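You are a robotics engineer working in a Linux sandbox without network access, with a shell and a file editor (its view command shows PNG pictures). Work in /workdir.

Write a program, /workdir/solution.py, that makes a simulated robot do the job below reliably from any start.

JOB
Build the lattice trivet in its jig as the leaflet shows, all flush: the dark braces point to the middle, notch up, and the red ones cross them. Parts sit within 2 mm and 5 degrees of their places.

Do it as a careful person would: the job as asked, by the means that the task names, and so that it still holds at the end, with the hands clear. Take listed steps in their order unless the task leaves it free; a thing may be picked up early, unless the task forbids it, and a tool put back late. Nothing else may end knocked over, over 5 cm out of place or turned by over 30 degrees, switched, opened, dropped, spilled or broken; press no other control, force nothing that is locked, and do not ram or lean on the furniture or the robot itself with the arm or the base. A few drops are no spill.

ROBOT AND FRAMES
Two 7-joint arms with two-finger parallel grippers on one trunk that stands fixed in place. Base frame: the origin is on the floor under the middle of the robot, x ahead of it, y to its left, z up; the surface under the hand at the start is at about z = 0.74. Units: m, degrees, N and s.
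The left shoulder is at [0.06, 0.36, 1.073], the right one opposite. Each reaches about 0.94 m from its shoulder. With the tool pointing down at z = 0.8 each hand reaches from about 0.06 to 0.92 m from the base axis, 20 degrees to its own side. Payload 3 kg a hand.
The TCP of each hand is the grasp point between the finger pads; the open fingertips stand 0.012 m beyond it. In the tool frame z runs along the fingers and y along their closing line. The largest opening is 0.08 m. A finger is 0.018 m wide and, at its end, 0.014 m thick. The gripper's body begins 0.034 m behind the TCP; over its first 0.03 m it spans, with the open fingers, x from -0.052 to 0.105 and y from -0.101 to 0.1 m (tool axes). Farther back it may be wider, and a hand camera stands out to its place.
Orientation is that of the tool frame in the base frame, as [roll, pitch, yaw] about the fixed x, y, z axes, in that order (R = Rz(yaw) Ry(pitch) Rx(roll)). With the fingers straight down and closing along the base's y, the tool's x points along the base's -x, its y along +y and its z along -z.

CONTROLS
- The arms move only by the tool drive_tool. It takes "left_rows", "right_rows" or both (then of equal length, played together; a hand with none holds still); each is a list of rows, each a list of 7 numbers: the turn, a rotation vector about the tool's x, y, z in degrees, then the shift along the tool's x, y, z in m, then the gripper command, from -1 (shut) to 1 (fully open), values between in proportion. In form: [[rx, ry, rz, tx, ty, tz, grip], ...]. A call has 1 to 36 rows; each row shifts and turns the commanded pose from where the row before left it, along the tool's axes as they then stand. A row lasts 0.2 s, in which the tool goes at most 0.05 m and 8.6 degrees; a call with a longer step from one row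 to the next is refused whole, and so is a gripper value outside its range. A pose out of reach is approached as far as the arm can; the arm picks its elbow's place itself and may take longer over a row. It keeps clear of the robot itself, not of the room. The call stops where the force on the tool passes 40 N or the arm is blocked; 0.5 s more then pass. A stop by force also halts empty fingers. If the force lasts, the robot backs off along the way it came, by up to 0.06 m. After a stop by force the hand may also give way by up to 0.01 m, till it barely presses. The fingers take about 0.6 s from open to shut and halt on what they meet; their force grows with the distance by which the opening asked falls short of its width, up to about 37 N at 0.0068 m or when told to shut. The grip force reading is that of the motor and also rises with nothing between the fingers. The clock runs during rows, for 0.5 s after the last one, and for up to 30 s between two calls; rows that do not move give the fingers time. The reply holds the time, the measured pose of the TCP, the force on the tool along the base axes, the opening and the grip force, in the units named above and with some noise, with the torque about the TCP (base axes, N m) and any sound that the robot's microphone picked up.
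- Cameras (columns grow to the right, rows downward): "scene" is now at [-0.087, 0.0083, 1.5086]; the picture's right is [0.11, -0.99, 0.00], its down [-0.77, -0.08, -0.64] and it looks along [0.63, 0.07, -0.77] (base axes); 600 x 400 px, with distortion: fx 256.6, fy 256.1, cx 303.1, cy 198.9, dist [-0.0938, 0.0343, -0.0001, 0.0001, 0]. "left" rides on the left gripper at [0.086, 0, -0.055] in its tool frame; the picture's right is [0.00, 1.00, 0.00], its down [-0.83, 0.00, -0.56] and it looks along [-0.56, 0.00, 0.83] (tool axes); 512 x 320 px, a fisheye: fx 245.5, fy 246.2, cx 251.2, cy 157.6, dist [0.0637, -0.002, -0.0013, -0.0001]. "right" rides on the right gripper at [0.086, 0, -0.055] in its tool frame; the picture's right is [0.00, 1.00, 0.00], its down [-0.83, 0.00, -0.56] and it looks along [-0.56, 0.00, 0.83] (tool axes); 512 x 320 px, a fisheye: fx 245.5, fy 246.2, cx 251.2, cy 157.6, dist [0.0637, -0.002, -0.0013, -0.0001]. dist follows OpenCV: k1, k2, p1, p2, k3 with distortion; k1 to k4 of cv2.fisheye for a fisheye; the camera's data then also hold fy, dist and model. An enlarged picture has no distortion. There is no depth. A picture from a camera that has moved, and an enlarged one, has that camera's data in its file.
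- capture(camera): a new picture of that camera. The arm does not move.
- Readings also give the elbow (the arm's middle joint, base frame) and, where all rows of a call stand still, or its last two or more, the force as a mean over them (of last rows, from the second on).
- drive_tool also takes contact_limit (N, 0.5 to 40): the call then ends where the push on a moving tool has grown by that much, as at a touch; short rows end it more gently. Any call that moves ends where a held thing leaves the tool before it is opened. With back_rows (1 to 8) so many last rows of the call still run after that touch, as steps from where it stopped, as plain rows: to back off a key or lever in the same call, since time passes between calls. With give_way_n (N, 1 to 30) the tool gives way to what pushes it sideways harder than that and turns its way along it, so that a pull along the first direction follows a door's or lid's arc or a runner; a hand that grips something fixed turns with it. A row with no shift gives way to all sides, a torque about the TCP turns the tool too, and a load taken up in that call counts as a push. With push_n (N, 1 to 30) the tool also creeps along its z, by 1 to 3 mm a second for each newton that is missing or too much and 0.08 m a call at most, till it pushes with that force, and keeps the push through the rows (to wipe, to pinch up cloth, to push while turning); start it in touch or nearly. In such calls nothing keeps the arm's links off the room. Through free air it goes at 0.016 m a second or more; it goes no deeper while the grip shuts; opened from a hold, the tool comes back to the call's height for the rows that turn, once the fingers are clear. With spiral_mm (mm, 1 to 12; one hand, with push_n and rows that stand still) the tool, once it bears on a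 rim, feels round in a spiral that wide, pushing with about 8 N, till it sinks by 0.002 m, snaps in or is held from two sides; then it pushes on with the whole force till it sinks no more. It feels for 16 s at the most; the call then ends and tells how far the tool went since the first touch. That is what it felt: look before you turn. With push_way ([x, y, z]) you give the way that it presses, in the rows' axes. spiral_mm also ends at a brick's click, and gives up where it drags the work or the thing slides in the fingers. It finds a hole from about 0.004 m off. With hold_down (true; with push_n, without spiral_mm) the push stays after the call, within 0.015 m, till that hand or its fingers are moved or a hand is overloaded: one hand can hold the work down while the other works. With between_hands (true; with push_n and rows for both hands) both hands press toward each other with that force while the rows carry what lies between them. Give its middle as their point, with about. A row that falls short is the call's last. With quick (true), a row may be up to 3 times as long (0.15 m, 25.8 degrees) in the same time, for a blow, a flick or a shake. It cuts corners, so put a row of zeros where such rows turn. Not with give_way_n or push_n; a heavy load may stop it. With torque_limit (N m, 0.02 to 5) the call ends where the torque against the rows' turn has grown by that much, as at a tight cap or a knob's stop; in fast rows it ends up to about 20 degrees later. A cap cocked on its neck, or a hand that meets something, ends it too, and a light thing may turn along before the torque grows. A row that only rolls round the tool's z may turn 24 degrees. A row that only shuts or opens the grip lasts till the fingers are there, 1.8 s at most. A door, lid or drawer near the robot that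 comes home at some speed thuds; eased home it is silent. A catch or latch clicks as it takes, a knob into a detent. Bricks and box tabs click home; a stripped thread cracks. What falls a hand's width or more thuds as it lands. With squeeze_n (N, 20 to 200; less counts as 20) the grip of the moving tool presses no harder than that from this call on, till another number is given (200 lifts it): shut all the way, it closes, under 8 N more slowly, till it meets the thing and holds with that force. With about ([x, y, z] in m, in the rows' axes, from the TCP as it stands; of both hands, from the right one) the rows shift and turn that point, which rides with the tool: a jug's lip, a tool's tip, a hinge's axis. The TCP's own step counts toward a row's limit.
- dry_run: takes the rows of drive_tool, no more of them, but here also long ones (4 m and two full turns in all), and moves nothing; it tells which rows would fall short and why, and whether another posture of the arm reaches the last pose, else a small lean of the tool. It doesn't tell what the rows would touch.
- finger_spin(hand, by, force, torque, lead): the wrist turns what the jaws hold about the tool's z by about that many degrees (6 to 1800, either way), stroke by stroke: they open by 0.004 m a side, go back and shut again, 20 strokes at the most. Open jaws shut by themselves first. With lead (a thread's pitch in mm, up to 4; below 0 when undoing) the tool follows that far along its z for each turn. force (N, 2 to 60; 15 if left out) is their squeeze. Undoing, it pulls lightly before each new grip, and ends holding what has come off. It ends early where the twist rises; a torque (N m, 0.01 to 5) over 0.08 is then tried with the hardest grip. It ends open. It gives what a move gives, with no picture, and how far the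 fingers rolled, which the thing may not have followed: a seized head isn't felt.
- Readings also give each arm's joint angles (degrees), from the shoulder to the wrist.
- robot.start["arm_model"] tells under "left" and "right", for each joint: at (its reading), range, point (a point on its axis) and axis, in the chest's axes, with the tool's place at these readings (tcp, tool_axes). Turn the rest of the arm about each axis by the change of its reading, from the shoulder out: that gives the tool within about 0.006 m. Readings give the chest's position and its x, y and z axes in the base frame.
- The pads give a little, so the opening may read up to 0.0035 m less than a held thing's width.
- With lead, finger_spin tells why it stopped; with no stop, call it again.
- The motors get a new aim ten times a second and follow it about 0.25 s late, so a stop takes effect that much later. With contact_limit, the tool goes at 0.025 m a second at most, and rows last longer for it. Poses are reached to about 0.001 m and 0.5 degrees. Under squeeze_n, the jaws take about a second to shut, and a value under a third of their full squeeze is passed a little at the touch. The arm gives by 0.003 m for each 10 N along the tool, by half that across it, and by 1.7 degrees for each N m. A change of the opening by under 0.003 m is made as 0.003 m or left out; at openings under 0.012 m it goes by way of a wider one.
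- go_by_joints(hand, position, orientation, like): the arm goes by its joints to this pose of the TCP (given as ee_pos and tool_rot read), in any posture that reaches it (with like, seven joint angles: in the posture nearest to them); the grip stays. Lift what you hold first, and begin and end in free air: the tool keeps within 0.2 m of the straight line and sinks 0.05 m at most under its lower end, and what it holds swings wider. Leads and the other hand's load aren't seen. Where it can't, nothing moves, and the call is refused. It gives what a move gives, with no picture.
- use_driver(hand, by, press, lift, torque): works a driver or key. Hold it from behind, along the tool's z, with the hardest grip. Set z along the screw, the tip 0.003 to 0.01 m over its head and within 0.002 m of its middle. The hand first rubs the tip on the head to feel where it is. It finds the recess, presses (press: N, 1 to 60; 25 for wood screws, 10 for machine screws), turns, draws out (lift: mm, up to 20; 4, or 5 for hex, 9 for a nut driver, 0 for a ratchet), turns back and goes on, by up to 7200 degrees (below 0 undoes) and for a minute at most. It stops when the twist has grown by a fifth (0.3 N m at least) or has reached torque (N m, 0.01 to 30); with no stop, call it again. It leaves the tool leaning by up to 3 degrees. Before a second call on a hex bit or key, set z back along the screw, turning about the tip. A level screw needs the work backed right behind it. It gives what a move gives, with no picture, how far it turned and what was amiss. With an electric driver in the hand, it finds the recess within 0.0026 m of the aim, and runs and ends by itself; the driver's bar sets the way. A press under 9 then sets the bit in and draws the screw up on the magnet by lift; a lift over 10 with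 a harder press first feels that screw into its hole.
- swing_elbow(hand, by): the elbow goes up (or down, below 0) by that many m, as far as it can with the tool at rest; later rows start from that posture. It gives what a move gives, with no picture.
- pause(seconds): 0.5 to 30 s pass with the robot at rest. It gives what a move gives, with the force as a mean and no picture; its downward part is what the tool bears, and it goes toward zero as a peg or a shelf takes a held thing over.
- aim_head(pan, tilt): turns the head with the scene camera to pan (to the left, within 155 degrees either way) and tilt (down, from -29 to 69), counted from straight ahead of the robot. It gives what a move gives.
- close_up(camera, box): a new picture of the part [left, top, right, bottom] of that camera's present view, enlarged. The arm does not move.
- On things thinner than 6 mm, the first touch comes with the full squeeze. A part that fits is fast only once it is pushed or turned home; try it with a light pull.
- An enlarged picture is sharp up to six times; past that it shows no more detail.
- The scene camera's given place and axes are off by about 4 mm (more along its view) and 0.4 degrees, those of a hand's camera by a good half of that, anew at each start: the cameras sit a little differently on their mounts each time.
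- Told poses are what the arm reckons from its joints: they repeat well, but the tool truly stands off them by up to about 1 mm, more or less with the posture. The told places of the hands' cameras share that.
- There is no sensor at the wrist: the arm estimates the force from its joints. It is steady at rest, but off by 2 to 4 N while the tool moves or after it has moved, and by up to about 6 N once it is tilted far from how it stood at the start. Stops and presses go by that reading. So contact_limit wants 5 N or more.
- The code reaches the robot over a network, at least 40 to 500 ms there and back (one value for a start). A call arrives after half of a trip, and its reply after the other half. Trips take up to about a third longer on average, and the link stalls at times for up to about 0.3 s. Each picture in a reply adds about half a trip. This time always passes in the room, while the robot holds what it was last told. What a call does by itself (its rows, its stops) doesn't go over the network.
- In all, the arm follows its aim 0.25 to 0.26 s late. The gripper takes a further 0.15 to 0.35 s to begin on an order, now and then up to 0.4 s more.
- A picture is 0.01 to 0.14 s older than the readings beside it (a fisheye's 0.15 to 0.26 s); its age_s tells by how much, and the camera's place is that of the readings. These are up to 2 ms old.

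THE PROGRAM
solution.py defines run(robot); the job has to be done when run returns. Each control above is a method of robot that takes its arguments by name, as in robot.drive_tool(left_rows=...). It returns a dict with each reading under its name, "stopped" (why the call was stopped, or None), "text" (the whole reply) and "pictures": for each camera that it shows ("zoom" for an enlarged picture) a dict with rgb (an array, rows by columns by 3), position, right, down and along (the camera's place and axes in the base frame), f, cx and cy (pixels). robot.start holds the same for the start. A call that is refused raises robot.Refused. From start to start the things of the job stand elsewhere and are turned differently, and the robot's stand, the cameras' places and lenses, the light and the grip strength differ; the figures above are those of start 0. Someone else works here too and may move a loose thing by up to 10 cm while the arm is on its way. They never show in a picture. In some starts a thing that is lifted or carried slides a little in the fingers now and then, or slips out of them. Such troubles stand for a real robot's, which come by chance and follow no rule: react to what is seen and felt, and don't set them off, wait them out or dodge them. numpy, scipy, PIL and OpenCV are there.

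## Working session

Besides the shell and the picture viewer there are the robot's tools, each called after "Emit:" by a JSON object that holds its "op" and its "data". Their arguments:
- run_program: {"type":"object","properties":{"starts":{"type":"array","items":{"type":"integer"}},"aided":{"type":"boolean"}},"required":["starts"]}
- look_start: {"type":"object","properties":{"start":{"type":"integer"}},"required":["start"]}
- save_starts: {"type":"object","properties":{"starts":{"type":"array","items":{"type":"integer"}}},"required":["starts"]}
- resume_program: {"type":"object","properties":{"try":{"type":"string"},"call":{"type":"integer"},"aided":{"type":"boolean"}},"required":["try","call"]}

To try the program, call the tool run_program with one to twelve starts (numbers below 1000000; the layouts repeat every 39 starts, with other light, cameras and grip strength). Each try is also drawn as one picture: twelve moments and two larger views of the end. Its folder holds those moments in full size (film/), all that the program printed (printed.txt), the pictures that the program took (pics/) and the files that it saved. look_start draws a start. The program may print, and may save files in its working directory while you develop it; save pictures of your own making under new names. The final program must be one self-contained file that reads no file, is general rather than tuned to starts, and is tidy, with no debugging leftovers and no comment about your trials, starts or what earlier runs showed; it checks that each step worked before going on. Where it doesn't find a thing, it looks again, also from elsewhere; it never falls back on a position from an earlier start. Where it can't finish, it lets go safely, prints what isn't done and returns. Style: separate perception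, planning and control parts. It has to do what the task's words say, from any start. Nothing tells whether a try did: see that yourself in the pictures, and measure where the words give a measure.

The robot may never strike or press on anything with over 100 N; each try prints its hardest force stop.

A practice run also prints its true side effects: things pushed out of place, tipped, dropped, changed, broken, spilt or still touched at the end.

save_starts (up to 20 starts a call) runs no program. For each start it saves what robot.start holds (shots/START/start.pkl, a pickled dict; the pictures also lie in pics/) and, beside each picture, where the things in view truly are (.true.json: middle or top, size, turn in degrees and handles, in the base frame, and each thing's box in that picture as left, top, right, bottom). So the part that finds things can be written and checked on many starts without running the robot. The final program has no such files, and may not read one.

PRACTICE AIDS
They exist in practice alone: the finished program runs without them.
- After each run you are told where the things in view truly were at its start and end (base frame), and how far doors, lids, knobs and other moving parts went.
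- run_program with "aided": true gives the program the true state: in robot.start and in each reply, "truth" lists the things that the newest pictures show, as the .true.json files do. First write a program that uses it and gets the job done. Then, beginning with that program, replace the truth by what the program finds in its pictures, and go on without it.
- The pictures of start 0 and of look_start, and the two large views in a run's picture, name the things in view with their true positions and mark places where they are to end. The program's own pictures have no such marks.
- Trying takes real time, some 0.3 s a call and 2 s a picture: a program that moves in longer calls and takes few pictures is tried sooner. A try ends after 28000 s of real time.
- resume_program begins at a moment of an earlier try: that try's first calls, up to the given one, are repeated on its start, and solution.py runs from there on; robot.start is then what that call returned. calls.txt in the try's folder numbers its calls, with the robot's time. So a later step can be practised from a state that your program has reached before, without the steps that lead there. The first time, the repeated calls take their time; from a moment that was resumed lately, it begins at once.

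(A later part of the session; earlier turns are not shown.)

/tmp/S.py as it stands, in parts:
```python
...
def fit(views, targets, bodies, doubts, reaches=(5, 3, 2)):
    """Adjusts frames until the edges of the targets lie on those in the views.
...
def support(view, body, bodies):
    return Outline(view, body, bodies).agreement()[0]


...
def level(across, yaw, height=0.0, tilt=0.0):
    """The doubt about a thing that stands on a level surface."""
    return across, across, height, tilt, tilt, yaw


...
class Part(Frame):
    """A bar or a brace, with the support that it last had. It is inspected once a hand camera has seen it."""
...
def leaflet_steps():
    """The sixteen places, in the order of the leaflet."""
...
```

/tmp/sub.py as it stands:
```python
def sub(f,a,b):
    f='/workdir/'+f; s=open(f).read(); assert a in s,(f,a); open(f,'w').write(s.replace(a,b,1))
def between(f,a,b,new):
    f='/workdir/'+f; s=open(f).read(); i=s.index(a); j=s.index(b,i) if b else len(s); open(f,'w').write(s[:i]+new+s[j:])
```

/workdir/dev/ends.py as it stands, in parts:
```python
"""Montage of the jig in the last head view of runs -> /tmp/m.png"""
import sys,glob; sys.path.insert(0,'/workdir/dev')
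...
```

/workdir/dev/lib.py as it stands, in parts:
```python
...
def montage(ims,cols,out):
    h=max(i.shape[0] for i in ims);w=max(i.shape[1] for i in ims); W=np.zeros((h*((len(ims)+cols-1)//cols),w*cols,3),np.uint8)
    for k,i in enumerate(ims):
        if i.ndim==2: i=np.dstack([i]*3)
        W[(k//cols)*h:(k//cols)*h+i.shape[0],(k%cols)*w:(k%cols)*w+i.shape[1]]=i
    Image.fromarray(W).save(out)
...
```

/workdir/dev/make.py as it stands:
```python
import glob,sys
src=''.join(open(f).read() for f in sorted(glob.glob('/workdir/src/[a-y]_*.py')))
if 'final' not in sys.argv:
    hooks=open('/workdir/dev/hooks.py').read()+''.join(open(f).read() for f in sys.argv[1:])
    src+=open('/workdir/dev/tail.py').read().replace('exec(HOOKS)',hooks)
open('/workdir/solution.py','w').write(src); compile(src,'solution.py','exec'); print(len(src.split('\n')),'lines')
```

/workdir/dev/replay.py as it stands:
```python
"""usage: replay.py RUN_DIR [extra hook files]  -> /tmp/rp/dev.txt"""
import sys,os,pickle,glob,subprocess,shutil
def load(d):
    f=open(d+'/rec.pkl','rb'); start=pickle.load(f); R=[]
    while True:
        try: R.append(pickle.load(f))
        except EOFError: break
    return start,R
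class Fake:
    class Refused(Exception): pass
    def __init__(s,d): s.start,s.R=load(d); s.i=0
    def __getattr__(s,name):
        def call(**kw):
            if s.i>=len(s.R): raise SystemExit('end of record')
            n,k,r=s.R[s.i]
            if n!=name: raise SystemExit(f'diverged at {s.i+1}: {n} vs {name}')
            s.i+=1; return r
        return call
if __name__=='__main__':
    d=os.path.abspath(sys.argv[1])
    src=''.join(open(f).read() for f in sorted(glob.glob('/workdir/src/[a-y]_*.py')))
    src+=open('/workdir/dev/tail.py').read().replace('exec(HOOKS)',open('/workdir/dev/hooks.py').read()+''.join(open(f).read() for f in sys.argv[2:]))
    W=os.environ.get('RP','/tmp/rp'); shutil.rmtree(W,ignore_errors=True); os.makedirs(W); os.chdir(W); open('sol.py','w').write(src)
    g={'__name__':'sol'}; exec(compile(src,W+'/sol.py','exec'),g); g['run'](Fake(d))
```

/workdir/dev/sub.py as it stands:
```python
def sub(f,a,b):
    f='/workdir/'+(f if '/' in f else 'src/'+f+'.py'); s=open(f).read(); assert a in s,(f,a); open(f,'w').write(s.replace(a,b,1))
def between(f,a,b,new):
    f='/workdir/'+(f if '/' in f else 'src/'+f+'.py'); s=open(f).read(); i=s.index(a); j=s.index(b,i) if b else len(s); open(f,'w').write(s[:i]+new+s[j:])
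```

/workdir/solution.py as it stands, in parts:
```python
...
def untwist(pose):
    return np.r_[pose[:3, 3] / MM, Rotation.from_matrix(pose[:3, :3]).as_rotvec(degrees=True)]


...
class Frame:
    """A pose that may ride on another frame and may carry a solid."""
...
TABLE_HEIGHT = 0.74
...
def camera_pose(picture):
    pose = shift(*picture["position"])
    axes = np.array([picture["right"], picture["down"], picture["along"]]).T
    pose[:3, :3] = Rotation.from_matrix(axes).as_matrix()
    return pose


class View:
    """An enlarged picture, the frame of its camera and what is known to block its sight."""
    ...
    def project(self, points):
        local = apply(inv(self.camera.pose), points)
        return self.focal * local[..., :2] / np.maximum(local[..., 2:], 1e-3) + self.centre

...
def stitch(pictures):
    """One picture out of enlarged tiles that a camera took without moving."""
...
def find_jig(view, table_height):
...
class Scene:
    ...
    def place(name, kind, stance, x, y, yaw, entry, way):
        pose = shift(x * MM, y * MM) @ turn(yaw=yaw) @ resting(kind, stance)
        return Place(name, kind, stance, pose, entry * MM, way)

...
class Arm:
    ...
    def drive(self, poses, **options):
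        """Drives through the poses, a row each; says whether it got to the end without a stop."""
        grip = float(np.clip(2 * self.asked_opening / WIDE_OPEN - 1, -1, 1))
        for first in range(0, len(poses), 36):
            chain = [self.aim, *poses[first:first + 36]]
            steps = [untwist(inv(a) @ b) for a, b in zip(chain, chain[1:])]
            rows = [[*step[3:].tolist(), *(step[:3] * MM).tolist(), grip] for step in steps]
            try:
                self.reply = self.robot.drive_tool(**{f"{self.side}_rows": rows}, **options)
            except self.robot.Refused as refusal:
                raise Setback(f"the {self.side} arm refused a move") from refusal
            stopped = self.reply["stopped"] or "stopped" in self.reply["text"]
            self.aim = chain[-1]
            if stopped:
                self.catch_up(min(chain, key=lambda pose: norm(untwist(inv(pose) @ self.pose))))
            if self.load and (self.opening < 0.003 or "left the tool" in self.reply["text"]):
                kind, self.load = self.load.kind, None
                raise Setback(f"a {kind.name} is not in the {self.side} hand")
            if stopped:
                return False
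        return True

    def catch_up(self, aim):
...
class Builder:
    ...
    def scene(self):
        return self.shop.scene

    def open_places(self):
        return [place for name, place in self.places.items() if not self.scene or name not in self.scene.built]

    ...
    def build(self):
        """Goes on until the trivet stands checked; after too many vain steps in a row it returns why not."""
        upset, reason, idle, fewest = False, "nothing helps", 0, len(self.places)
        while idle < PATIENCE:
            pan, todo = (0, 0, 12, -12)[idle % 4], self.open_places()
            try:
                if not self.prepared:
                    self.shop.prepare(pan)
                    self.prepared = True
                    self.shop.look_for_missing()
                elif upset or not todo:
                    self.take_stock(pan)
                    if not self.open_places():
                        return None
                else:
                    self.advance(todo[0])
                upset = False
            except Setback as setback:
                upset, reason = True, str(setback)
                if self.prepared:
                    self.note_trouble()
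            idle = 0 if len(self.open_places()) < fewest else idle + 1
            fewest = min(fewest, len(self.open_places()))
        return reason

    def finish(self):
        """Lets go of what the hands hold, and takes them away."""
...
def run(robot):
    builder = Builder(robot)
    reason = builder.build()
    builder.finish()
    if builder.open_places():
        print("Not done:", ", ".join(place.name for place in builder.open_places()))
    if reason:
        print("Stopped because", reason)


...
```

```bash
cd /workdir && grep -l Traceback runs/02[1-8]_*/dev.txt | tr '\n' ' '; echo; ls runs/028_start166 | grep -v '^o0' | tr '\n' ' '; echo; sed -n '1,3p;109,113p' runs/028_start166/calls.txt | cut -c1-260; ls runs/028_start166/pics | tail -5; sed -n 293p src/c_finding.py; sed -n 151p src/d_planning.py
python3 - <<'E'
import ast,re,collections
src=open('/workdir/solution_final_027.py').read(); t=ast.parse(src)
words=collections.Counter(re.findall(r'[A-Za-z_]\w*',src))
names=set()
for n in ast.walk(t):
    if isinstance(n,(ast.FunctionDef,ast.ClassDef)): names.add(n.name)
    elif isinstance(n,ast.Name) and isinstance(n.ctx,ast.Store): names.add(n.id)
    elif isinstance(n,ast.Attribute) and isinstance(n.ctx,ast.Store): names.add(n.attr)
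    elif isinstance(n,ast.alias): names.add(n.asname or n.name)
print('once:',[n for n in names if words[n]<2])
for f in ast.walk(t):
    if isinstance(f,ast.FunctionDef):
        st={n.id for n in ast.walk(f) if isinstance(n,ast.Name) and isinstance(n.ctx,ast.Store)}|{a.arg for a in f.args.args}
        ld={n.id for n in ast.walk(f) if isinstance(n,ast.Name) and isinstance(n.ctx,ast.Load)}
        if st-ld-{'_'}: print(f.name,st-ld-{'_'})
E
```

```text
runs/024_start86/dev.txt runs/024_start89/dev.txt runs/024_start91/dev.txt runs/024_start92/dev.txt runs/024_start93/dev.txt runs/024_start95/dev.txt runs/026_start125/dev.txt runs/026_start126/dev.txt runs/026_start127/dev.txt runs/026_start128/dev.txt runs/026_start129/dev.txt runs/026_start130/dev.txt runs/026_start131/dev.txt runs/026_start132/dev.txt runs/026_start133/dev.txt runs/026_start134/dev.txt runs/026_start135/dev.txt runs/026_start136/dev.txt 
calls.txt dev.txt film film.png pics printed.txt rec.pkl solution.py 
1 1.0 s drive_tool
2 4.0 s go_by_joints
3 5.0 s drive_tool
109 222.0 s drive_tool
110 223.3 s drive_tool
111 224.5 s drive_tool
112 225.5 s drive_tool
113 232.2 s drive_tool
632_zoom.png
633_zoom.json
633_zoom.png
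634_scene.json
634_scene.png
            return [seen for merit, seen in sorted(tries, key=lambda each: -each[0] - 0.08 * (each[1].stance in likely))]
    near = [norm((pose - tool)[:2, 3]) < 0.02 and norm(untwist(inv(pose) @ tool)[3:]) < 5 for pose in scene.failed_poses]
once: []
settle {'merit'}
ranked {'merit'}
```

```bash
cd /workdir && for f in runs/024_start86 runs/026_start125; do grep -A30 Traceback $f/dev.txt | grep -v '^ *[~^]' | tail -4 | head -3 | cut -c1-160; done; ls runs/028_start166/pics | wc -l; ls runs/028_start166/pics | sed 's/.*_//' | sort | uniq -c; python3 -c "
import json;print(json.load(open('/workdir/runs/028_start166/pics/633_zoom.json')))"; cat runs/028_start166/printed.txt | head -5
```

```text
    r = old(*a, **k); after(r, *a, **k); return r
TypeError: <lambda>() takes 2 positional arguments but 3 were given

TypeError: _rise() takes 2 positional arguments but 3 were given

      #47 capture 
218
      1 left.json
      1 left.png
      1 right.json
      1 right.png
      5 scene.json
      5 scene.png
    102 zoom.json
    102 zoom.png
{'position': [-0.0845, 0.0001, 1.5118], 'right': [0.001, -1.0, 0.0], 'down': [-0.7445, -0.0007, -0.6677], 'along': [0.6677, 0.0007, -0.7445], 'f': 884.0, 'cx': -255.7, 'cy': -67.3, 'age_s': 0.039}
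```

```bash
cd /workdir && python3 - <<'E'
exec(open('/workdir/dev/sub.py').read())
sub('c_finding','''            return [seen for merit, seen in sorted(tries, key=lambda each: -each[0] - 0.08 * (each[1].stance in likely))]''',
'''            return [seen for _, seen in sorted(tries, key=lambda each: -each[0] - 0.08 * (each[1].stance in likely))]''')
sub('d_planning','''    near = [norm((pose - tool)[:2, 3]) < 0.02 and norm(untwist(inv(pose) @ tool)[3:]) < 5 for pose in scene.failed_poses]
''','''    near = [norm((pose - tool)[:2, 3]) < 0.02 and norm(untwist(inv(pose) @ tool)[3:]) < 5
            for pose in scene.failed_poses]
''')
sub('f_builder','''        """Goes on until the trivet stands checked; after too many vain steps in a row it returns why not."""
        upset, reason, idle, fewest = False, "nothing helps", 0, len(self.places)
''','''        """Goes on until the trivet stands checked, and says whether it does; too many vain steps in a row end it."""
        upset, idle, fewest = False, 0, len(self.places)
''')
sub('f_builder','''                    if not self.open_places():
                        return None
''','''                    if not self.open_places():
                        return True
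''')
sub('f_builder','''                upset, reason = True, str(setback)
''','''                print(f"Setback: {setback}.")
                upset = True
''')
sub('f_builder','''        return reason

    def finish''','''        return False

    def finish''')
sub('f_builder','''    reason = builder.build()
    builder.finish()
    if builder.open_places():
        print("Not done:", ", ".join(place.name for place in builder.open_places()))
    if reason:
        print("Stopped because", reason)
''','''    checked = builder.build()
    builder.finish()
    if not checked:
        print("Not done:", ", ".join([place.name for place in builder.open_places()] + ["the last check"]))
''')
E
python3 dev/replay.py runs/028_start124 2>&1 | tail -3 | cut -c1-200; python3 dev/make.py final; tail -52 solution.py | head -30; awk 'length>120' solution.py | wc -l
cat > dev/ends2.py <<'E'
"""Montage of the jig in the last head view of clean runs -> /tmp/m.png"""
import sys,glob,json; sys.path.insert(0,'/workdir/dev')
from lib import *
def head(d,k):
    fs=sorted(glob.glob(d+'/pics/*.png'),key=lambda f:int(f.split('/')[-1].split('_')[0]))
    sc=[i for i,f in enumerate(fs) if f.endswith('scene.png') and i>2 and all(g.endswith('zoom.png') for g in fs[i+1:i+7]) and len(fs[i+1:i+7])==6]
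    i=sc[k]
    p=stitch([dict(json.load(open(f[:-3]+'json')),rgb=cv2.imread(f)[...,::-1]) for f in fs[i+1:i+7]])
    return p,View(p,Frame(camera_pose(p))),len(fs)-i-7
ims=[]
for d in sorted(sum([glob.glob('/workdir/runs/'+a+'*') for a in sys.argv[1:]],[])):
    p0,v0,_=head(d,0); p,v,n=head(d,-1)
    j=find_jig(v0,TABLE_HEIGHT); c=v.project(j.pose[:3,3]).round().astype(int)
    im=np.clip(p['rgb'][c[1]-95:c[1]+95,c[0]-140:c[0]+140]*1.3,0,255).astype(np.uint8); im=cv2.resize(im,None,fx=1.65,fy=1.65,interpolation=cv2.INTER_CUBIC)
    cv2.putText(im,f'{d[14:]} +{n}',(4,14),0,.5,(255,255,0),1); ims.append(im)
montage(ims,3,'/tmp/m.png')
E
python3 dev/ends2.py 028_start117 028_start118 028_start119 && echo ok; rm -rf src_029; cp -r src src_029
```

```text
SystemExit: diverged at 380: close_up vs drive_tool

diverged at 380: close_up vs capture
1921 lines
        proud = scene.check_built(view)
        shop.look_for_missing()
        if not any(map(scene.is_stray, scene.loose)):
            for name in proud:
                scene.loose.append(scene.built.pop(name))
                self.press_home(scene.loose[-1], self.places[name])

    def build(self):
        """Goes on until the trivet stands checked, and says whether it does; too many vain steps in a row end it."""
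        upset, idle, fewest = False, 0, len(self.places)
        while idle < PATIENCE:
            pan, todo = (0, 0, 12, -12)[idle % 4], self.open_places()
            try:
                if not self.prepared:
                    self.shop.prepare(pan)
                    self.prepared = True
                    self.shop.look_for_missing()
                elif upset or not todo:
                    self.take_stock(pan)
                    if not self.open_places():
                        return True
                else:
                    self.advance(todo[0])
                upset = False
            except Setback as setback:
                print(f"Setback: {setback}.")
                upset = True
                if self.prepared:
                    self.note_trouble()
            idle = 0 if len(self.open_places()) < fewest else idle + 1
0
ok
```

```bash
cd /workdir && cat dev/replay.py | cut -c1-200; python3 dev/replay.py runs/028_start166 2>&1 | tail -3 | cut -c1-200
```

```text
"""usage: replay.py RUN_DIR [extra hook files]  -> /tmp/rp/dev.txt"""
import sys,os,pickle,glob,subprocess,shutil
def load(d):
    f=open(d+'/rec.pkl','rb'); start=pickle.load(f); R=[]
    while True:
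        try: R.append(pickle.load(f))
        except EOFError: break
    return start,R
class Fake:
    class Refused(Exception): pass
    def __init__(s,d): s.start,s.R=load(d); s.i=0
    def __getattr__(s,name):
        def call(**kw):
            if s.i>=len(s.R): raise SystemExit('end of record')
            n,k,r=s.R[s.i]
            if n!=name: raise SystemExit(f'diverged at {s.i+1}: {n} vs {name}')
            s.i+=1; return r
        return call
if __name__=='__main__':
    d=os.path.abspath(sys.argv[1])
    src=''.join(open(f).read() for f in sorted(glob.glob('/workdir/src/[a-y]_*.py')))
    src+=open('/workdir/dev/tail.py').read().replace('exec(HOOKS)',open('/workdir/dev/hooks.py').read()+''.join(open(f).read() for f in sys.argv[2:]))
    W=os.environ.get('RP','/tmp/rp'); shutil.rmtree(W,ignore_errors=True); os.makedirs(W); os.chdir(W); open('sol.py','w').write(src)
    g={'__name__':'sol'}; exec(compile(src,W+'/sol.py','exec'),g); g['run'](Fake(d))
Setback: a bar is not in the right hand.
```

```bash
cd /workdir && sed 's|/workdir/src/|/workdir/src_027/|' dev/replay.py > /tmp/replay27.py && python3 /tmp/replay27.py runs/028_start124 2>&1 | tail -1 | cut -c1-200; grep -B7 -A1 '#380 ' runs/028_start124/dev.txt | cut -c1-170; echo; grep -A8 '#376 ' /tmp/rp/dev.txt | cut -c1-170
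```

```text
diverged at 380: close_up vs capture
      #373 t=763.8 r n=3 [ 778.7 -424.3  781.7] [-180.0, -7.1, -144.9] F [0.6, -1.3, 0.0] w 0.0224 
      #374 t=765.0 r n=3 [ 779.7 -424.1  781.4] [-180.0, -7.1, -144.9] F [0.3, 1.0, -0.2] w 0.0224 
      #375 t=767.0 r n=7 [ 779.8 -424.2  762.3] [-180.0, -7.1, -144.9] F [0.0, 0.2, -0.2] w 0.0224 
      #376 t=768.1 r n=1 [ 779.7 -424.2  762.1] [-180.0, -7.1, -144.9] F [0.1, 0.2, -0.2] w 0.0065 
      #377 t=769.3 r n=3 [ 779.4 -422.9  813.9] [-180.0, -7.1, -144.9] F [-0.2, 0.5, -1.2] w 0.0065 
      #378 t=774.5 r n=23 [787.4 -26.7 812.2] [-179.9, -7.5, -45.3] F [0.5, 1.2, -0.1] w 0.0065 
      #379 t=775.3 r n=1 [785.3 -26.6 814. ] [-179.9, -7.5, -45.3] F [1.8, 0.9, -0.6] w 0.0065 
      #380 close_up 
  SIGHT h [ 3.65  0.64 -3.93  0.03 -9.03  0.05] arm [-0.08 -0.33  1.07 -0.03] part-goal [-1.03  0.71 43.43 -0.03 -8.47 -0.34] sup 0.82 0.8 lat [ 0.39 -0.47 -0.03]

      #376 t=768.1 r n=2 [ 779.7 -424.2  762.1] [-180.0, -7.1, -144.9] F [0.1, 0.2, -0.2] w 0.0065 
      #377 t=769.3 r n=2 [ 779.4 -422.9  813.9] [-180.0, -7.1, -144.9] F [-0.2, 0.5, -1.2] w 0.0065 
      #378 t=774.5 r n=1 [787.4 -26.7 812.2] [-179.9, -7.5, -45.3] F [0.5, 1.2, -0.1] w 0.0065 
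SETBACK the right hand fell short
      #379 t=775.3 r n=2 [785.3 -26.6 814. ] [-179.9, -7.5, -45.3] F [1.8, 0.9, -0.6] w 0.0065 
Traceback (most recent call last):
  File "/tmp/rp/sol.py", line 2037, in run
    _run(rec)
    ~~~~^^^^^
```

Emit:
{"op": "run_program", "data": {"starts": [20,21,22,23,24,25,26,27,28,29,30,31]}}

```text
start 20: the program ran to its end; ended at 1056 s after 565 calls; force stops 0; side effects: none; picture: runs/029_start20/film.png
truly, at the start (base frame, m): 
truly, at the end (base frame, m):

start 21: the program ran to its end; ended at 1235 s after 599 calls; force stops 0; side effects: none; picture: runs/029_start21/film.png
truly, at the start (base frame, m): 
truly, at the end (base frame, m): lattice bar middle [0.718, 0.035, 0.76], turned -90.0 degrees; lattice bar middle [0.626, -0.058, 0.761], turned 0.0 degrees; dark brace middle [0.563, 0.097, 0.76], turned 135.0 degrees; red brace middle [0.687, -0.027, 0.76], turned 46.0 degrees; lattice bar middle [0.656, 0.035, 0.76], turned -90.0 degrees; lattice bar middle [0.625, 0.128, 0.761], turned 0.0 degrees; dark brace middle [0.687, -0.027, 0.76], turned -45.0 degrees; red brace middle [0.687, 0.097, 0.76], turned 135.0 degrees; lattice bar middle [0.594, 0.035, 0.76], turned -90.0 degrees; lattice bar middle [0.625, 0.066, 0.761], turned 0.0 degrees; dark brace middle [0.564, -0.027, 0.76], turned 45.0 degrees; red brace middle [0.563, 0.097, 0.76], turned 45.0 degrees; lattice bar middle [0.532, 0.035, 0.76], turned -90.0 degrees; lattice bar middle [0.625, 0.004, 0.761], turned 0.0 degrees; dark brace middle [0.687, 0.097, 0.76], turned 45.0 degrees; red brace middle [0.563, -0.027, 0.76], turned -45.0 degrees
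Setback: a bar is not in the right hand.
Setback: a bar is not in the left hand.

start 22: the program ran to its end; ended at 1187 s after 601 calls; force stops 0; side effects: none; picture: runs/029_start22/film.png
truly, at the start (base frame, m): 
truly, at the end (base frame, m): 
Setback: the bar has slid in the fingers.

start 23: the program ran to its end; ended at 1023 s after 568 calls; force stops 0; side effects: none; picture: runs/029_start23/film.png
truly, at the start (base frame, m): 
truly, at the end (base frame, m): 
Setback: a red brace is not in the left hand.

start 24: the program ran to its end; ended at 945 s after 509 calls; force stops 0; side effects: none; picture: runs/029_start24/film.png
truly, at the start (base frame, m): 
truly, at the end (base frame, m):

start 25: the program ran to its end; ended at 1196 s after 581 calls; force stops 0; side effects: none; picture: runs/029_start25/film.png
truly, at the start (base frame, m): 
truly, at the end (base frame, m): 
Setback: a bar is not in the right hand.
Setback: a dark brace is not in the right hand.
Setback: a red brace is not in the left hand.

start 26: the program ran to its end; ended at 1251 s after 576 calls; force stops 0; side effects: none; picture: runs/029_start26/film.png
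truly, at the start (base frame, m): 
truly, at the end (base frame, m): 
Setback: a dark brace is not in the right hand.
Setback: a red brace is not in the left hand.

start 27: the program ran to its end; ended at 1167 s after 620 calls; force stops 0; side effects: none; picture: runs/029_start27/film.png
truly, at the start (base frame, m): 
truly, at the end (base frame, m): 
Setback: the bar has slid in the fingers.

start 28: the program ran to its end; ended at 999 s after 534 calls; force stops 0; side effects: none; picture: runs/029_start28/film.png
truly, at the start (base frame, m): 
truly, at the end (base frame, m): lattice bar middle [0.644, 0.135, 0.76], turned -90.0 degrees; lattice bar middle [0.675, 0.042, 0.761], turned 0.0 degrees; dark brace middle [0.737, 0.197, 0.76], turned -134.0 degrees; red brace middle [0.613, 0.197, 0.76], turned 44.0 degrees; lattice bar middle [0.706, 0.135, 0.76], turned 90.0 degrees; lattice bar middle [0.675, 0.166, 0.761], turned 0.0 degrees; dark brace middle [0.737, 0.073, 0.76], turned 134.0 degrees; red brace middle [0.737, 0.197, 0.76], turned 134.0 degrees; lattice bar middle [0.768, 0.135, 0.76], turned -90.0 degrees; lattice bar middle [0.675, 0.105, 0.761], turned 0.0 degrees; dark brace middle [0.613, 0.073, 0.76], turned 45.0 degrees; red brace middle [0.737, 0.073, 0.76], turned 45.0 degrees; lattice bar middle [0.582, 0.135, 0.76], turned -90.0 degrees; lattice bar middle [0.675, 0.228, 0.761], turned 0.0 degrees; dark brace middle [0.613, 0.197, 0.76], turned 136.0 degrees; red brace middle [0.613, 0.073, 0.76], turned 135.0 degrees

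start 29: the program ran to its end; ended at 1184 s after 551 calls; force stops 0; side effects: none; picture: runs/029_start29/film.png
truly, at the start (base frame, m): lattice bar middle [0.434, -0.065, 0.748], turned -76.0 degrees; lattice bar middle [0.679, 0.324, 0.749], turned -2.0 degrees; dark brace middle [0.75, -0.068, 0.748], turned -93.0 degrees; red brace middle [0.646, 0.544, 0.748], turned 11.0 degrees; lattice bar middle [0.565, -0.102, 0.748], turned 125.0 degrees; lattice bar middle [0.685, 0.35, 0.749], turned 0.0 degrees; dark brace middle [0.823, -0.129, 0.748], turned -96.0 degrees; red brace middle [0.513, 0.452, 0.748], turned 5.0 degrees; lattice bar middle [0.671, -0.147, 0.748], turned -92.0 degrees; lattice bar middle [0.668, 0.395, 0.749], turned -2.0 degrees; dark brace middle [0.784, -0.116, 0.748], turned -86.0 degrees; red brace middle [0.783, 0.516, 0.748], turned 21.0 degrees; lattice bar middle [0.702, -0.146, 0.748], turned -91.0 degrees; lattice bar middle [0.706, 0.448, 0.749], turned 1.0 degrees; dark brace middle [0.763, -0.262, 0.748], turned 148.0 degrees; red brace middle [0.627, 0.484, 0.748], turned 14.0 degrees
truly, at the end (base frame, m): lattice bar middle [0.768, 0.135, 0.76], turned -90.0 degrees; lattice bar middle [0.675, 0.228, 0.761], turned 0.0 degrees; dark brace middle [0.738, 0.197, 0.76], turned -135.0 degrees; red brace middle [0.613, 0.197, 0.76], turned 45.0 degrees; lattice bar middle [0.706, 0.135, 0.76], turned 90.0 degrees; lattice bar middle [0.675, 0.042, 0.761], turned 0.0 degrees; dark brace middle [0.613, 0.073, 0.76], turned -135.0 degrees; red brace middle [0.738, 0.197, 0.76], turned 135.0 degrees; lattice bar middle [0.644, 0.135, 0.76], turned -90.0 degrees; lattice bar middle [0.675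, 0.104, 0.761], turned 0.0 degrees; dark brace middle [0.613, 0.197, 0.76], turned -45.0 degrees; red brace middle [0.613, 0.073, 0.76], turned 135.0 degrees; lattice bar middle [0.582, 0.135, 0.76], turned -90.0 degrees; lattice bar middle [0.675, 0.166, 0.761], turned 0.0 degrees; dark brace middle [0.737, 0.073, 0.76], turned 135.0 degrees; red brace middle [0.737, 0.073, 0.76], turned 44.0 degrees
Setback: dark brace 2 is out of reach.

start 30: the program ran to its end; ended at 1217 s after 576 calls; force stops 0; side effects: none; picture: runs/029_start30/film.png
truly, at the start (base frame, m): 
truly, at the end (base frame, m): lattice bar middle [0.656, -0.066, 0.76], turned 90.0 degrees; lattice bar middle [0.625, -0.034, 0.761], turned 0.0 degrees; dark brace middle [0.687, -0.128, 0.76], turned -45.0 degrees; red brace middle [0.687, -0.128, 0.76], turned 45.0 degrees; lattice bar middle [0.718, -0.066, 0.76], turned 90.0 degrees; lattice bar middle [0.625, -0.159, 0.761], turned 180.0 degrees; dark brace middle [0.687, -0.003, 0.76], turned -135.0 degrees; red brace middle [0.687, -0.003, 0.76], turned 135.0 degrees; lattice bar middle [0.594, -0.065, 0.76], turned 90.0 degrees; lattice bar middle [0.625, 0.028, 0.761], turned 0.0 degrees; dark brace middle [0.563, -0.127, 0.76], turned 45.0 degrees; red brace middle [0.563, -0.127, 0.76], turned -45.0 degrees; lattice bar middle [0.532, -0.065, 0.76], turned -90.0 degrees; lattice bar middle [0.625, -0.096, 0.761], turned 0.0 degrees; dark brace middle [0.563, -0.003, 0.76], turned 135.0 degrees; red brace middle [0.563, -0.003, 0.76], turned 44.0 degrees

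start 31: the program ran to its end; ended at 1327 s after 584 calls; force stops 0; side effects: none; picture: runs/029_start31/film.png
truly, at the start (base frame, m): 
truly, at the end (base frame, m): 
Setback: a bar is not in the left hand.
```

```bash
cd /workdir && cp solution.py solution_final_029.py && python3 dev/ends2.py 029
```

```text
(no output)
```

View /tmp/m.png

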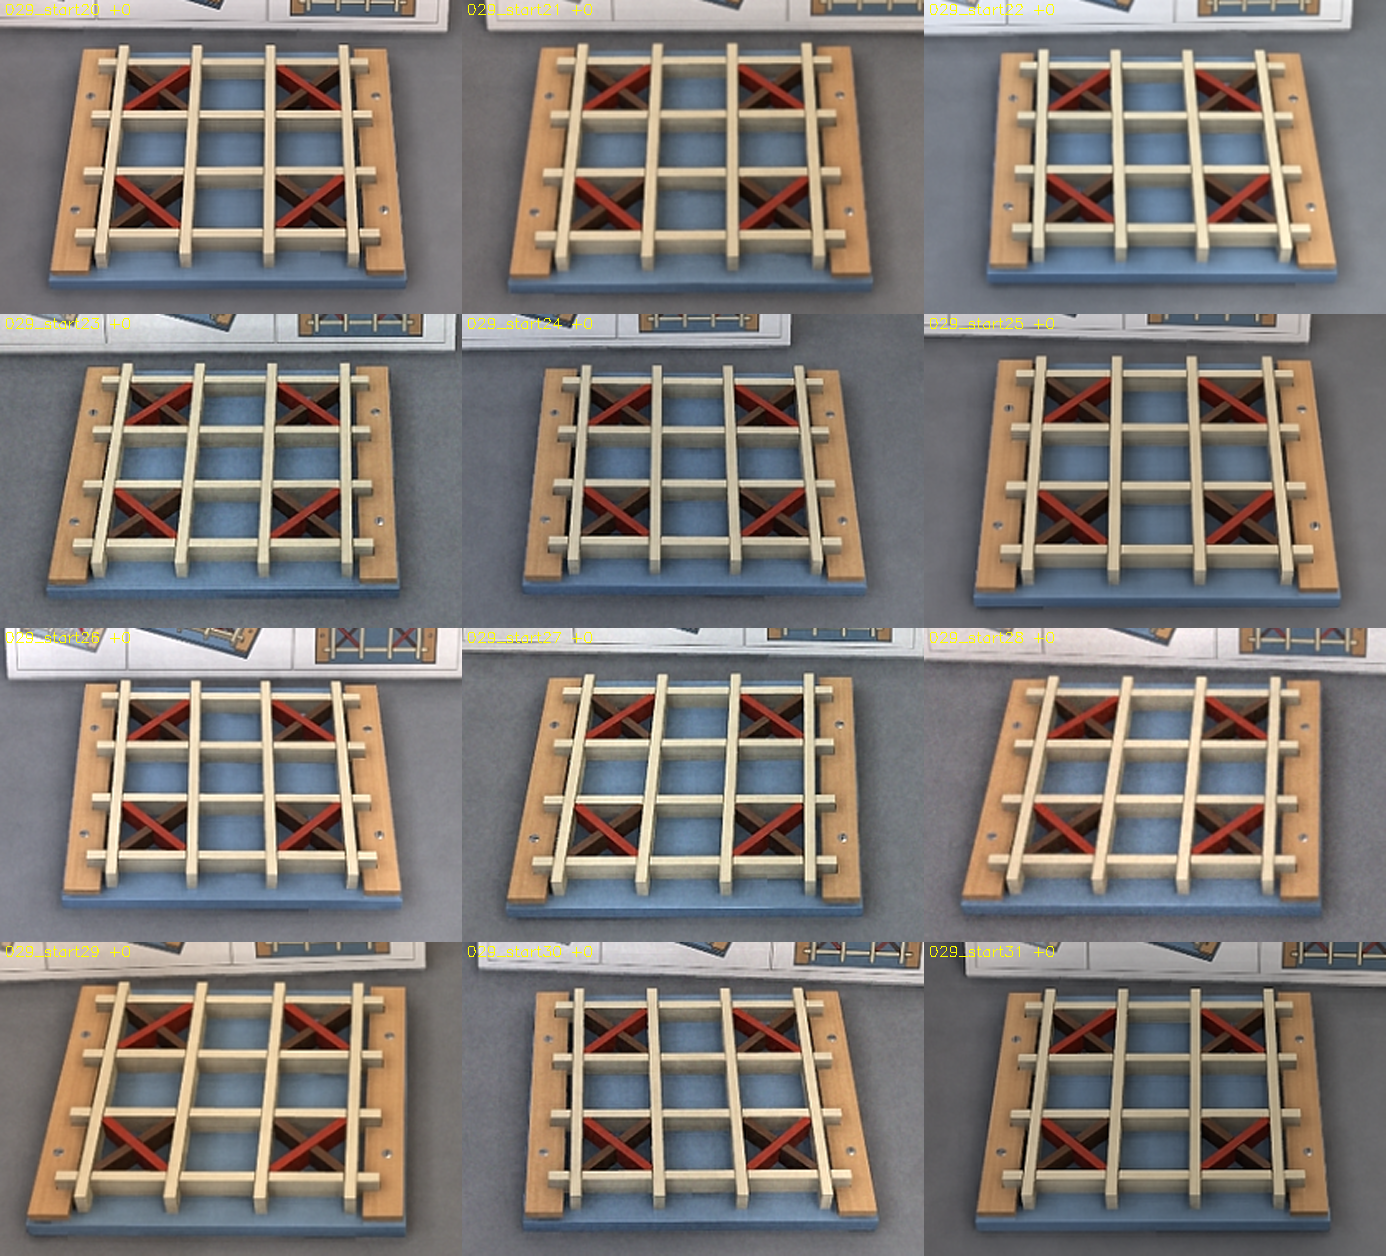

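```bash
cd /workdir && ls runs/029_start25/film | tr '\n' ' '; cat > dev/measure.py <<'E'
"""Fits each seated part freely in the last head view; worst offsets from its place."""
import sys,glob,json; sys.path.insert(0,'/workdir/dev')
from lib import *
src=open('/workdir/dev/ends2.py').read(); exec(src[src.index('def head'):src.index('ims=[]')])
for d in sorted(sum([glob.glob('/workdir/runs/'+a+'*') for a in sys.argv[1:]],[])):
    _,v0,_=head(d,0); _,v,_=head(d,-1)
    jig=find_jig(v0,TABLE_HEIGHT); parts=[Part(p.kind,p.pose,jig) for p in leaflet_steps()]; B=[jig]+parts
    fit([v],[jig],B,{jig:level(3,1,height=3)},reaches=(8,5,3))
    seats=[p.local for p in parts]
    for _ in range(2):
        for p,s in zip(parts,seats):
            p.local=s; fit([v],[p],B,{p:(2,2,2,2,2,3)},reaches=(5,3,2))
    e=np.array([untwist(inv(s)@p.local) for p,s in zip(parts,seats)]); sup=[support(v,p,B) for p in parts]
    print(d[14:],'worst shift %.1f mm, turn %.1f deg, least support %.2f'%(norm(e[:,:3],axis=1).max(),norm(e[:,3:],axis=1).max(),min(sup)))
E
python3 dev/measure.py 029
```

```text
00_0s.png 01_36s.png 02_87s.png 03_133s.png 04_194s.png 05_284s.png 06_437s.png 07_612s.png 08_793s.png 09_929s.png 10_1083s.png 11_1196s.png 029_start20 worst shift 1.4 mm, turn 1.8 deg, least support 0.78
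029_start21 worst shift 1.1 mm, turn 1.8 deg, least support 0.67
029_start22 worst shift 1.0 mm, turn 1.4 deg, least support 0.71
029_start23 worst shift 2.0 mm, turn 1.4 deg, least support 0.83
029_start24 worst shift 1.2 mm, turn 1.2 deg, least support 0.71
029_start25 worst shift 1.7 mm, turn 2.1 deg, least support 0.68
029_start26 worst shift 1.8 mm, turn 1.3 deg, least support 0.72
029_start27 worst shift 1.5 mm, turn 1.4 deg, least support 0.81
029_start28 worst shift 1.4 mm, turn 1.6 deg, least support 0.89
029_start29 worst shift 1.0 mm, turn 1.4 deg, least support 0.86
029_start30 worst shift 1.7 mm, turn 1.7 deg, least support 0.80
029_start31 worst shift 1.3 mm, turn 1.3 deg, least support 0.72
```

View /workdir/runs/029_start23/film.png

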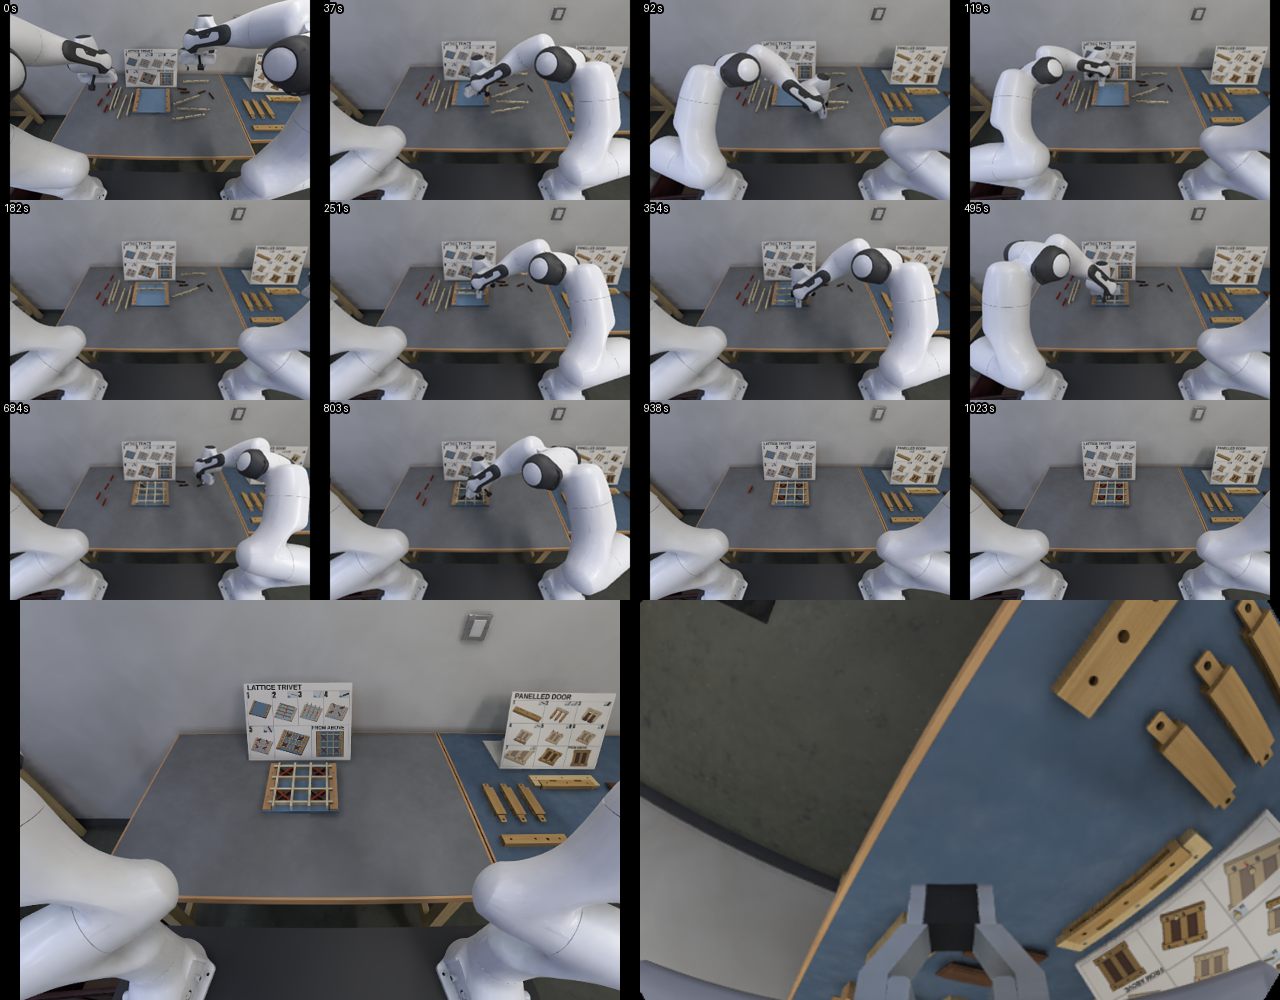

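```bash
cd /workdir && sed -i "s/min(sup)))/min(sup)),leaflet_steps()[norm(e[:,:3],axis=1).argmax()].name,e[norm(e[:,:3],axis=1).argmax(),:3].round(1))/" dev/measure.py && python3 dev/measure.py 029_start23 029_start25 029_start26 029_start30 029_start28; ls runs/029_start23
```

```text
029_start23 worst shift 2.0 mm, turn 1.4 deg, least support 0.83 red brace 4 [-1.6 -1.1  0.3]
029_start25 worst shift 1.7 mm, turn 2.1 deg, least support 0.68 lower bar 4 [-0.2 -1.2 -1.2]
029_start26 worst shift 1.8 mm, turn 1.3 deg, least support 0.72 lower bar 4 [-0.2 -1.4 -1.1]
029_start28 worst shift 1.4 mm, turn 1.6 deg, least support 0.89 dark brace 1 [1.  0.9 0.4]
029_start30 worst shift 1.7 mm, turn 1.7 deg, least support 0.80 red brace 3 [-1.2  1.2  0.2]
calls.txt
film
film.png
pics
printed.txt
solution.py
```

Emit:
{"op": "run_program", "data": {"starts": [32,33,34,35,36,37,38]}}

```text
start 32: the program ran to its end; ended at 1069 s after 536 calls; force stops 0; side effects: none; picture: runs/030_start32/film.png
truly, at the start (base frame, m): 
truly, at the end (base frame, m):

start 33: the program ran to its end; ended at 1097 s after 553 calls; force stops 0; side effects: none; picture: runs/030_start33/film.png
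truly, at the start (base frame, m): lattice bar middle [0.417, -0.145, 0.748], turned 117.0 degrees; lattice bar middle [0.617, 0.265, 0.749], turned -1.0 degrees; dark brace middle [0.668, -0.122, 0.748], turned -84.0 degrees; red brace middle [0.553, 0.489, 0.748], turned 5.0 degrees; lattice bar middle [0.553, -0.209, 0.748], turned -100.0 degrees; lattice bar middle [0.577, 0.301, 0.749], turned 1.0 degrees; dark brace middle [0.747, -0.216, 0.748], turned -6.0 degrees; red brace middle [0.498, 0.448, 0.748], turned -12.0 degrees; lattice bar middle [0.875, -0.272, 0.748], turned -59.0 degrees; lattice bar middle [0.583, 0.331, 0.749], turned 2.0 degrees; dark brace middle [0.729, -0.154, 0.748], turned -98.0 degrees; red brace middle [0.714, 0.492, 0.748], turned 7.0 degrees; lattice bar middle [0.619, -0.206, 0.748], turned -83.0 degrees; lattice bar middle [0.592, 0.387, 0.749], turned -7.0 degrees; dark brace middle [0.75, -0.276, 0.748], turned -174.0 degrees; red brace middle [0.692, 0.457, 0.748], turned 1.0 degrees
truly, at the end (base frame, m): lattice bar middle [0.718, 0.085, 0.76], turned 90.0 degrees; lattice bar middle [0.625, 0.116, 0.761], turned 0.0 degrees; dark brace middle [0.687, 0.147, 0.76], turned 45.0 degrees; red brace middle [0.687, 0.023, 0.76], turned 45.0 degrees; lattice bar middle [0.656, 0.085, 0.76], turned -90.0 degrees; lattice bar middle [0.625, 0.179, 0.761], turned 0.0 degrees; dark brace middle [0.563, 0.024, 0.76], turned 45.0 degrees; red brace middle [0.687, 0.147, 0.76], turned -45.0 degrees; lattice bar middle [0.532, 0.085, 0.76], turned -90.0 degrees; lattice bar middle [0.625, -0.008, 0.761], turned 0.0 degrees; dark brace middle [0.563, 0.147, 0.76], turned 135.0 degrees; red brace middle [0.563, 0.024, 0.76], turned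 135.0 degrees; lattice bar middle [0.594, 0.085, 0.76], turned -90.0 degrees; lattice bar middle [0.625, 0.055, 0.761], turned 0.0 degrees; dark brace middle [0.687, 0.023, 0.76], turned 135.0 degrees; red brace middle [0.563, 0.147, 0.76], turned 45.0 degrees

start 34: the program ran to its end; ended at 1010 s after 544 calls; force stops 0; side effects: none; picture: runs/030_start34/film.png
truly, at the start (base frame, m): 
truly, at the end (base frame, m):

start 35: the program ran to its end; ended at 1373 s after 608 calls; force stops 0; side effects: none; picture: runs/030_start35/film.png
truly, at the start (base frame, m): 
truly, at the end (base frame, m): 
Setback: a bar is not in the right hand.
Setback: a dark brace is not in the right hand.
Setback: a red brace is not in the left hand.

start 36: the program ran to its end; ended at 1621 s after 692 calls; force stops 0; side effects: none; picture: runs/030_start36/film.png
truly, at the start (base frame, m): 
truly, at the end (base frame, m): lattice bar middle [0.706, 0.085, 0.76], turned -90.0 degrees; lattice bar middle [0.675, 0.179, 0.761], turned 0.0 degrees; dark brace middle [0.614, 0.147, 0.76], turned 135.0 degrees; red brace middle [0.738, 0.023, 0.76], turned 45.0 degrees; lattice bar middle [0.768, 0.085, 0.76], turned 90.0 degrees; lattice bar middle [0.675, 0.055, 0.761], turned 0.0 degrees; dark brace middle [0.614, 0.023, 0.76], turned 45.0 degrees; red brace middle [0.737, 0.147, 0.76], turned -45.0 degrees; lattice bar middle [0.582, 0.085, 0.76], turned -90.0 degrees; lattice bar middle [0.675, 0.116, 0.761], turned 0.0 degrees; dark brace middle [0.737, 0.147, 0.76], turned -135.0 degrees; red brace middle [0.614, 0.147, 0.76], turned 46.0 degrees; lattice bar middle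 [0.644, 0.085, 0.76], turned -90.0 degrees; lattice bar middle [0.675, -0.008, 0.761], turned 0.0 degrees; dark brace middle [0.737, 0.023, 0.76], turned 135.0 degrees; red brace middle [0.614, 0.023, 0.76], turned 135.0 degrees
Setback: a bar is not in the right hand.

start 37: the program ran to its end; ended at 1089 s after 564 calls; force stops 0; side effects: none; picture: runs/030_start37/film.png
truly, at the start (base frame, m): 
truly, at the end (base frame, m): lattice bar middle [0.768, 0.084, 0.76], turned -90.0 degrees; lattice bar middle [0.675, 0.054, 0.761], turned 0.0 degrees; dark brace middle [0.737, 0.147, 0.76], turned 45.0 degrees; red brace middle [0.737, 0.147, 0.76], turned -45.0 degrees; lattice bar middle [0.706, 0.084, 0.76], turned -90.0 degrees; lattice bar middle [0.676, 0.178, 0.761], turned 0.0 degrees; dark brace middle [0.737, 0.023, 0.76], turned 135.0 degrees; red brace middle [0.737, 0.023, 0.76], turned 45.0 degrees; lattice bar middle [0.582, 0.085, 0.76], turned 90.0 degrees; lattice bar middle [0.675, 0.116, 0.761], turned 0.0 degrees; dark brace middle [0.613, 0.147, 0.76], turned -45.0 degrees; red brace middle [0.613, 0.147, 0.76], turned 46.0 degrees; lattice bar middle [0.644, 0.084, 0.76], turned -90.0 degrees; lattice bar middle [0.675, -0.009, 0.761], turned 0.0 degrees; dark brace middle [0.613, 0.022, 0.76], turned -135.0 degrees; red brace middle [0.613, 0.022, 0.76], turned -45.0 degrees

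start 38: the program ran to its end; ended at 1076 s after 536 calls; force stops 0; side effects: none; picture: runs/030_start38/film.png
truly, at the start (base frame, m): lattice bar middle [0.459, 0.061, 0.748], turned 86.0 degrees; lattice bar middle [0.572, 0.253, 0.749], turned -4.0 degrees; dark brace middle [0.689, -0.108, 0.748], turned -93.0 degrees; red brace middle [0.595, 0.462, 0.748], turned -6.0 degrees; lattice bar middle [0.625, -0.226, 0.748], turned -97.0 degrees; lattice bar middle [0.617, 0.299, 0.749], turned -1.0 degrees; dark brace middle [0.675, -0.242, 0.748], turned -89.0 degrees; red brace middle [0.481, 0.406, 0.748], turned -23.0 degrees; lattice bar middle [0.378, -0.235, 0.748], turned 43.0 degrees; lattice bar middle [0.622, 0.339, 0.749], turned -1.0 degrees; dark brace middle [0.728, -0.163, 0.748], turned -114.0 degrees; red brace middle [0.749, 0.462, 0.748], turned -13.0 degrees; lattice bar middle [0.875, -0.274, 0.748], turned -97.0 degrees; lattice bar middle [0.674, 0.386, 0.749], turned 0.0 degrees; dark brace middle [0.804, -0.164, 0.748], turned -114.0 degrees; red brace middle [0.601, 0.428, 0.748], turned 2.0 degrees
truly, at the end (base frame, m): lattice bar middle [0.718, 0.085, 0.76], turned 90.0 degrees; lattice bar middle [0.625, 0.054, 0.761], turned 0.0 degrees; dark brace middle [0.687, 0.147, 0.76], turned -135.0 degrees; red brace middle [0.563, 0.147, 0.76], turned 45.0 degrees; lattice bar middle [0.656, 0.085, 0.76], turned -90.0 degrees; lattice bar middle [0.625, 0.116, 0.761], turned 0.0 degrees; dark brace middle [0.687, 0.023, 0.76], turned -45.0 degrees; red brace middle [0.687, 0.147, 0.76], turned -46.0 degrees; lattice bar middle [0.594, 0.085, 0.76], turned 90.0 degrees; lattice bar middle [0.625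, -0.008, 0.761], turned 0.0 degrees; dark brace middle [0.563, 0.147, 0.76], turned 135.0 degrees; red brace middle [0.687, 0.023, 0.76], turned 45.0 degrees; lattice bar middle [0.532, 0.085, 0.76], turned 90.0 degrees; lattice bar middle [0.625, 0.178, 0.761], turned 0.0 degrees; dark brace middle [0.563, 0.023, 0.76], turned -135.0 degrees; red brace middle [0.563, 0.023, 0.76], turned 135.0 degrees
```

```bash
cd /workdir && python3 dev/ends2.py 030 && cat > dev/measure.py <<'E'
"""Fits each seated part in the last head view, once on the level and once in height (one view can't tell both)."""
import sys,glob,json; sys.path.insert(0,'/workdir/dev')
from lib import *
src=open('/workdir/dev/ends2.py').read(); exec(src[src.index('def head'):src.index('ims=[]')])
for d in sorted(sum([glob.glob('/workdir/runs/'+a+'*') for a in sys.argv[1:]],[])):
    _,v0,_=head(d,0); _,v,_=head(d,-1)
    jig=find_jig(v0,TABLE_HEIGHT); parts=[Part(p.kind,p.pose,jig) for p in leaflet_steps()]; B=[jig]+parts
    fit([v],[jig],B,{jig:level(3,1,height=3)},reaches=(8,5,3))
    out=[]
    for doubt in (level(2,3),(0.3,0.3,3,2,2,0.2)):
        e=[]
        for p in parts:
            s=p.local; fit([v],[p],B,{p:doubt},reaches=(5,3,2)); e.append(untwist(inv(s)@p.local)); p.local=s
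        out.append(np.array(e))
    print(d[14:],'across %.1f mm %.1f deg | height %.1f mm %.1f deg'%(norm(out[0][:,:2],axis=1).max(),abs(out[0][:,5]).max(),abs(out[1][:,2]).max(),norm(out[1][:,3:5],axis=1).max()))
E
python3 dev/measure.py 029 030
```

```text
029_start20 across 1.5 mm 1.2 deg | height 1.3 mm 2.6 deg
029_start21 across 1.2 mm 0.5 deg | height 1.3 mm 1.8 deg
029_start22 across 1.2 mm 0.4 deg | height 1.1 mm 1.4 deg
029_start23 across 1.9 mm 0.6 deg | height 0.9 mm 2.1 deg
029_start24 across 1.6 mm 0.7 deg | height 1.8 mm 1.6 deg
029_start25 across 1.2 mm 0.7 deg | height 1.3 mm 1.5 deg
029_start26 across 1.3 mm 0.9 deg | height 1.3 mm 1.1 deg
029_start27 across 1.8 mm 0.6 deg | height 1.7 mm 1.8 deg
029_start28 across 1.6 mm 1.0 deg | height 0.6 mm 1.7 deg
029_start29 across 1.2 mm 0.8 deg | height 0.9 mm 1.5 deg
029_start30 across 1.6 mm 1.0 deg | height 1.3 mm 2.5 deg
029_start31 across 1.5 mm 0.7 deg | height 1.8 mm 1.1 deg
030_start32 across 1.3 mm 0.4 deg | height 1.1 mm 1.6 deg
030_start33 across 1.5 mm 0.4 deg | height 1.1 mm 1.9 deg
030_start34 across 1.6 mm 0.6 deg | height 1.4 mm 1.6 deg
030_start35 across 1.1 mm 0.6 deg | height 1.0 mm 1.5 deg
030_start36 across 1.3 mm 0.6 deg | height 1.2 mm 1.9 deg
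030_start37 across 1.2 mm 0.5 deg | height 1.2 mm 1.7 deg
030_start38 across 1.1 mm 0.5 deg | height 0.7 mm 1.4 deg
```

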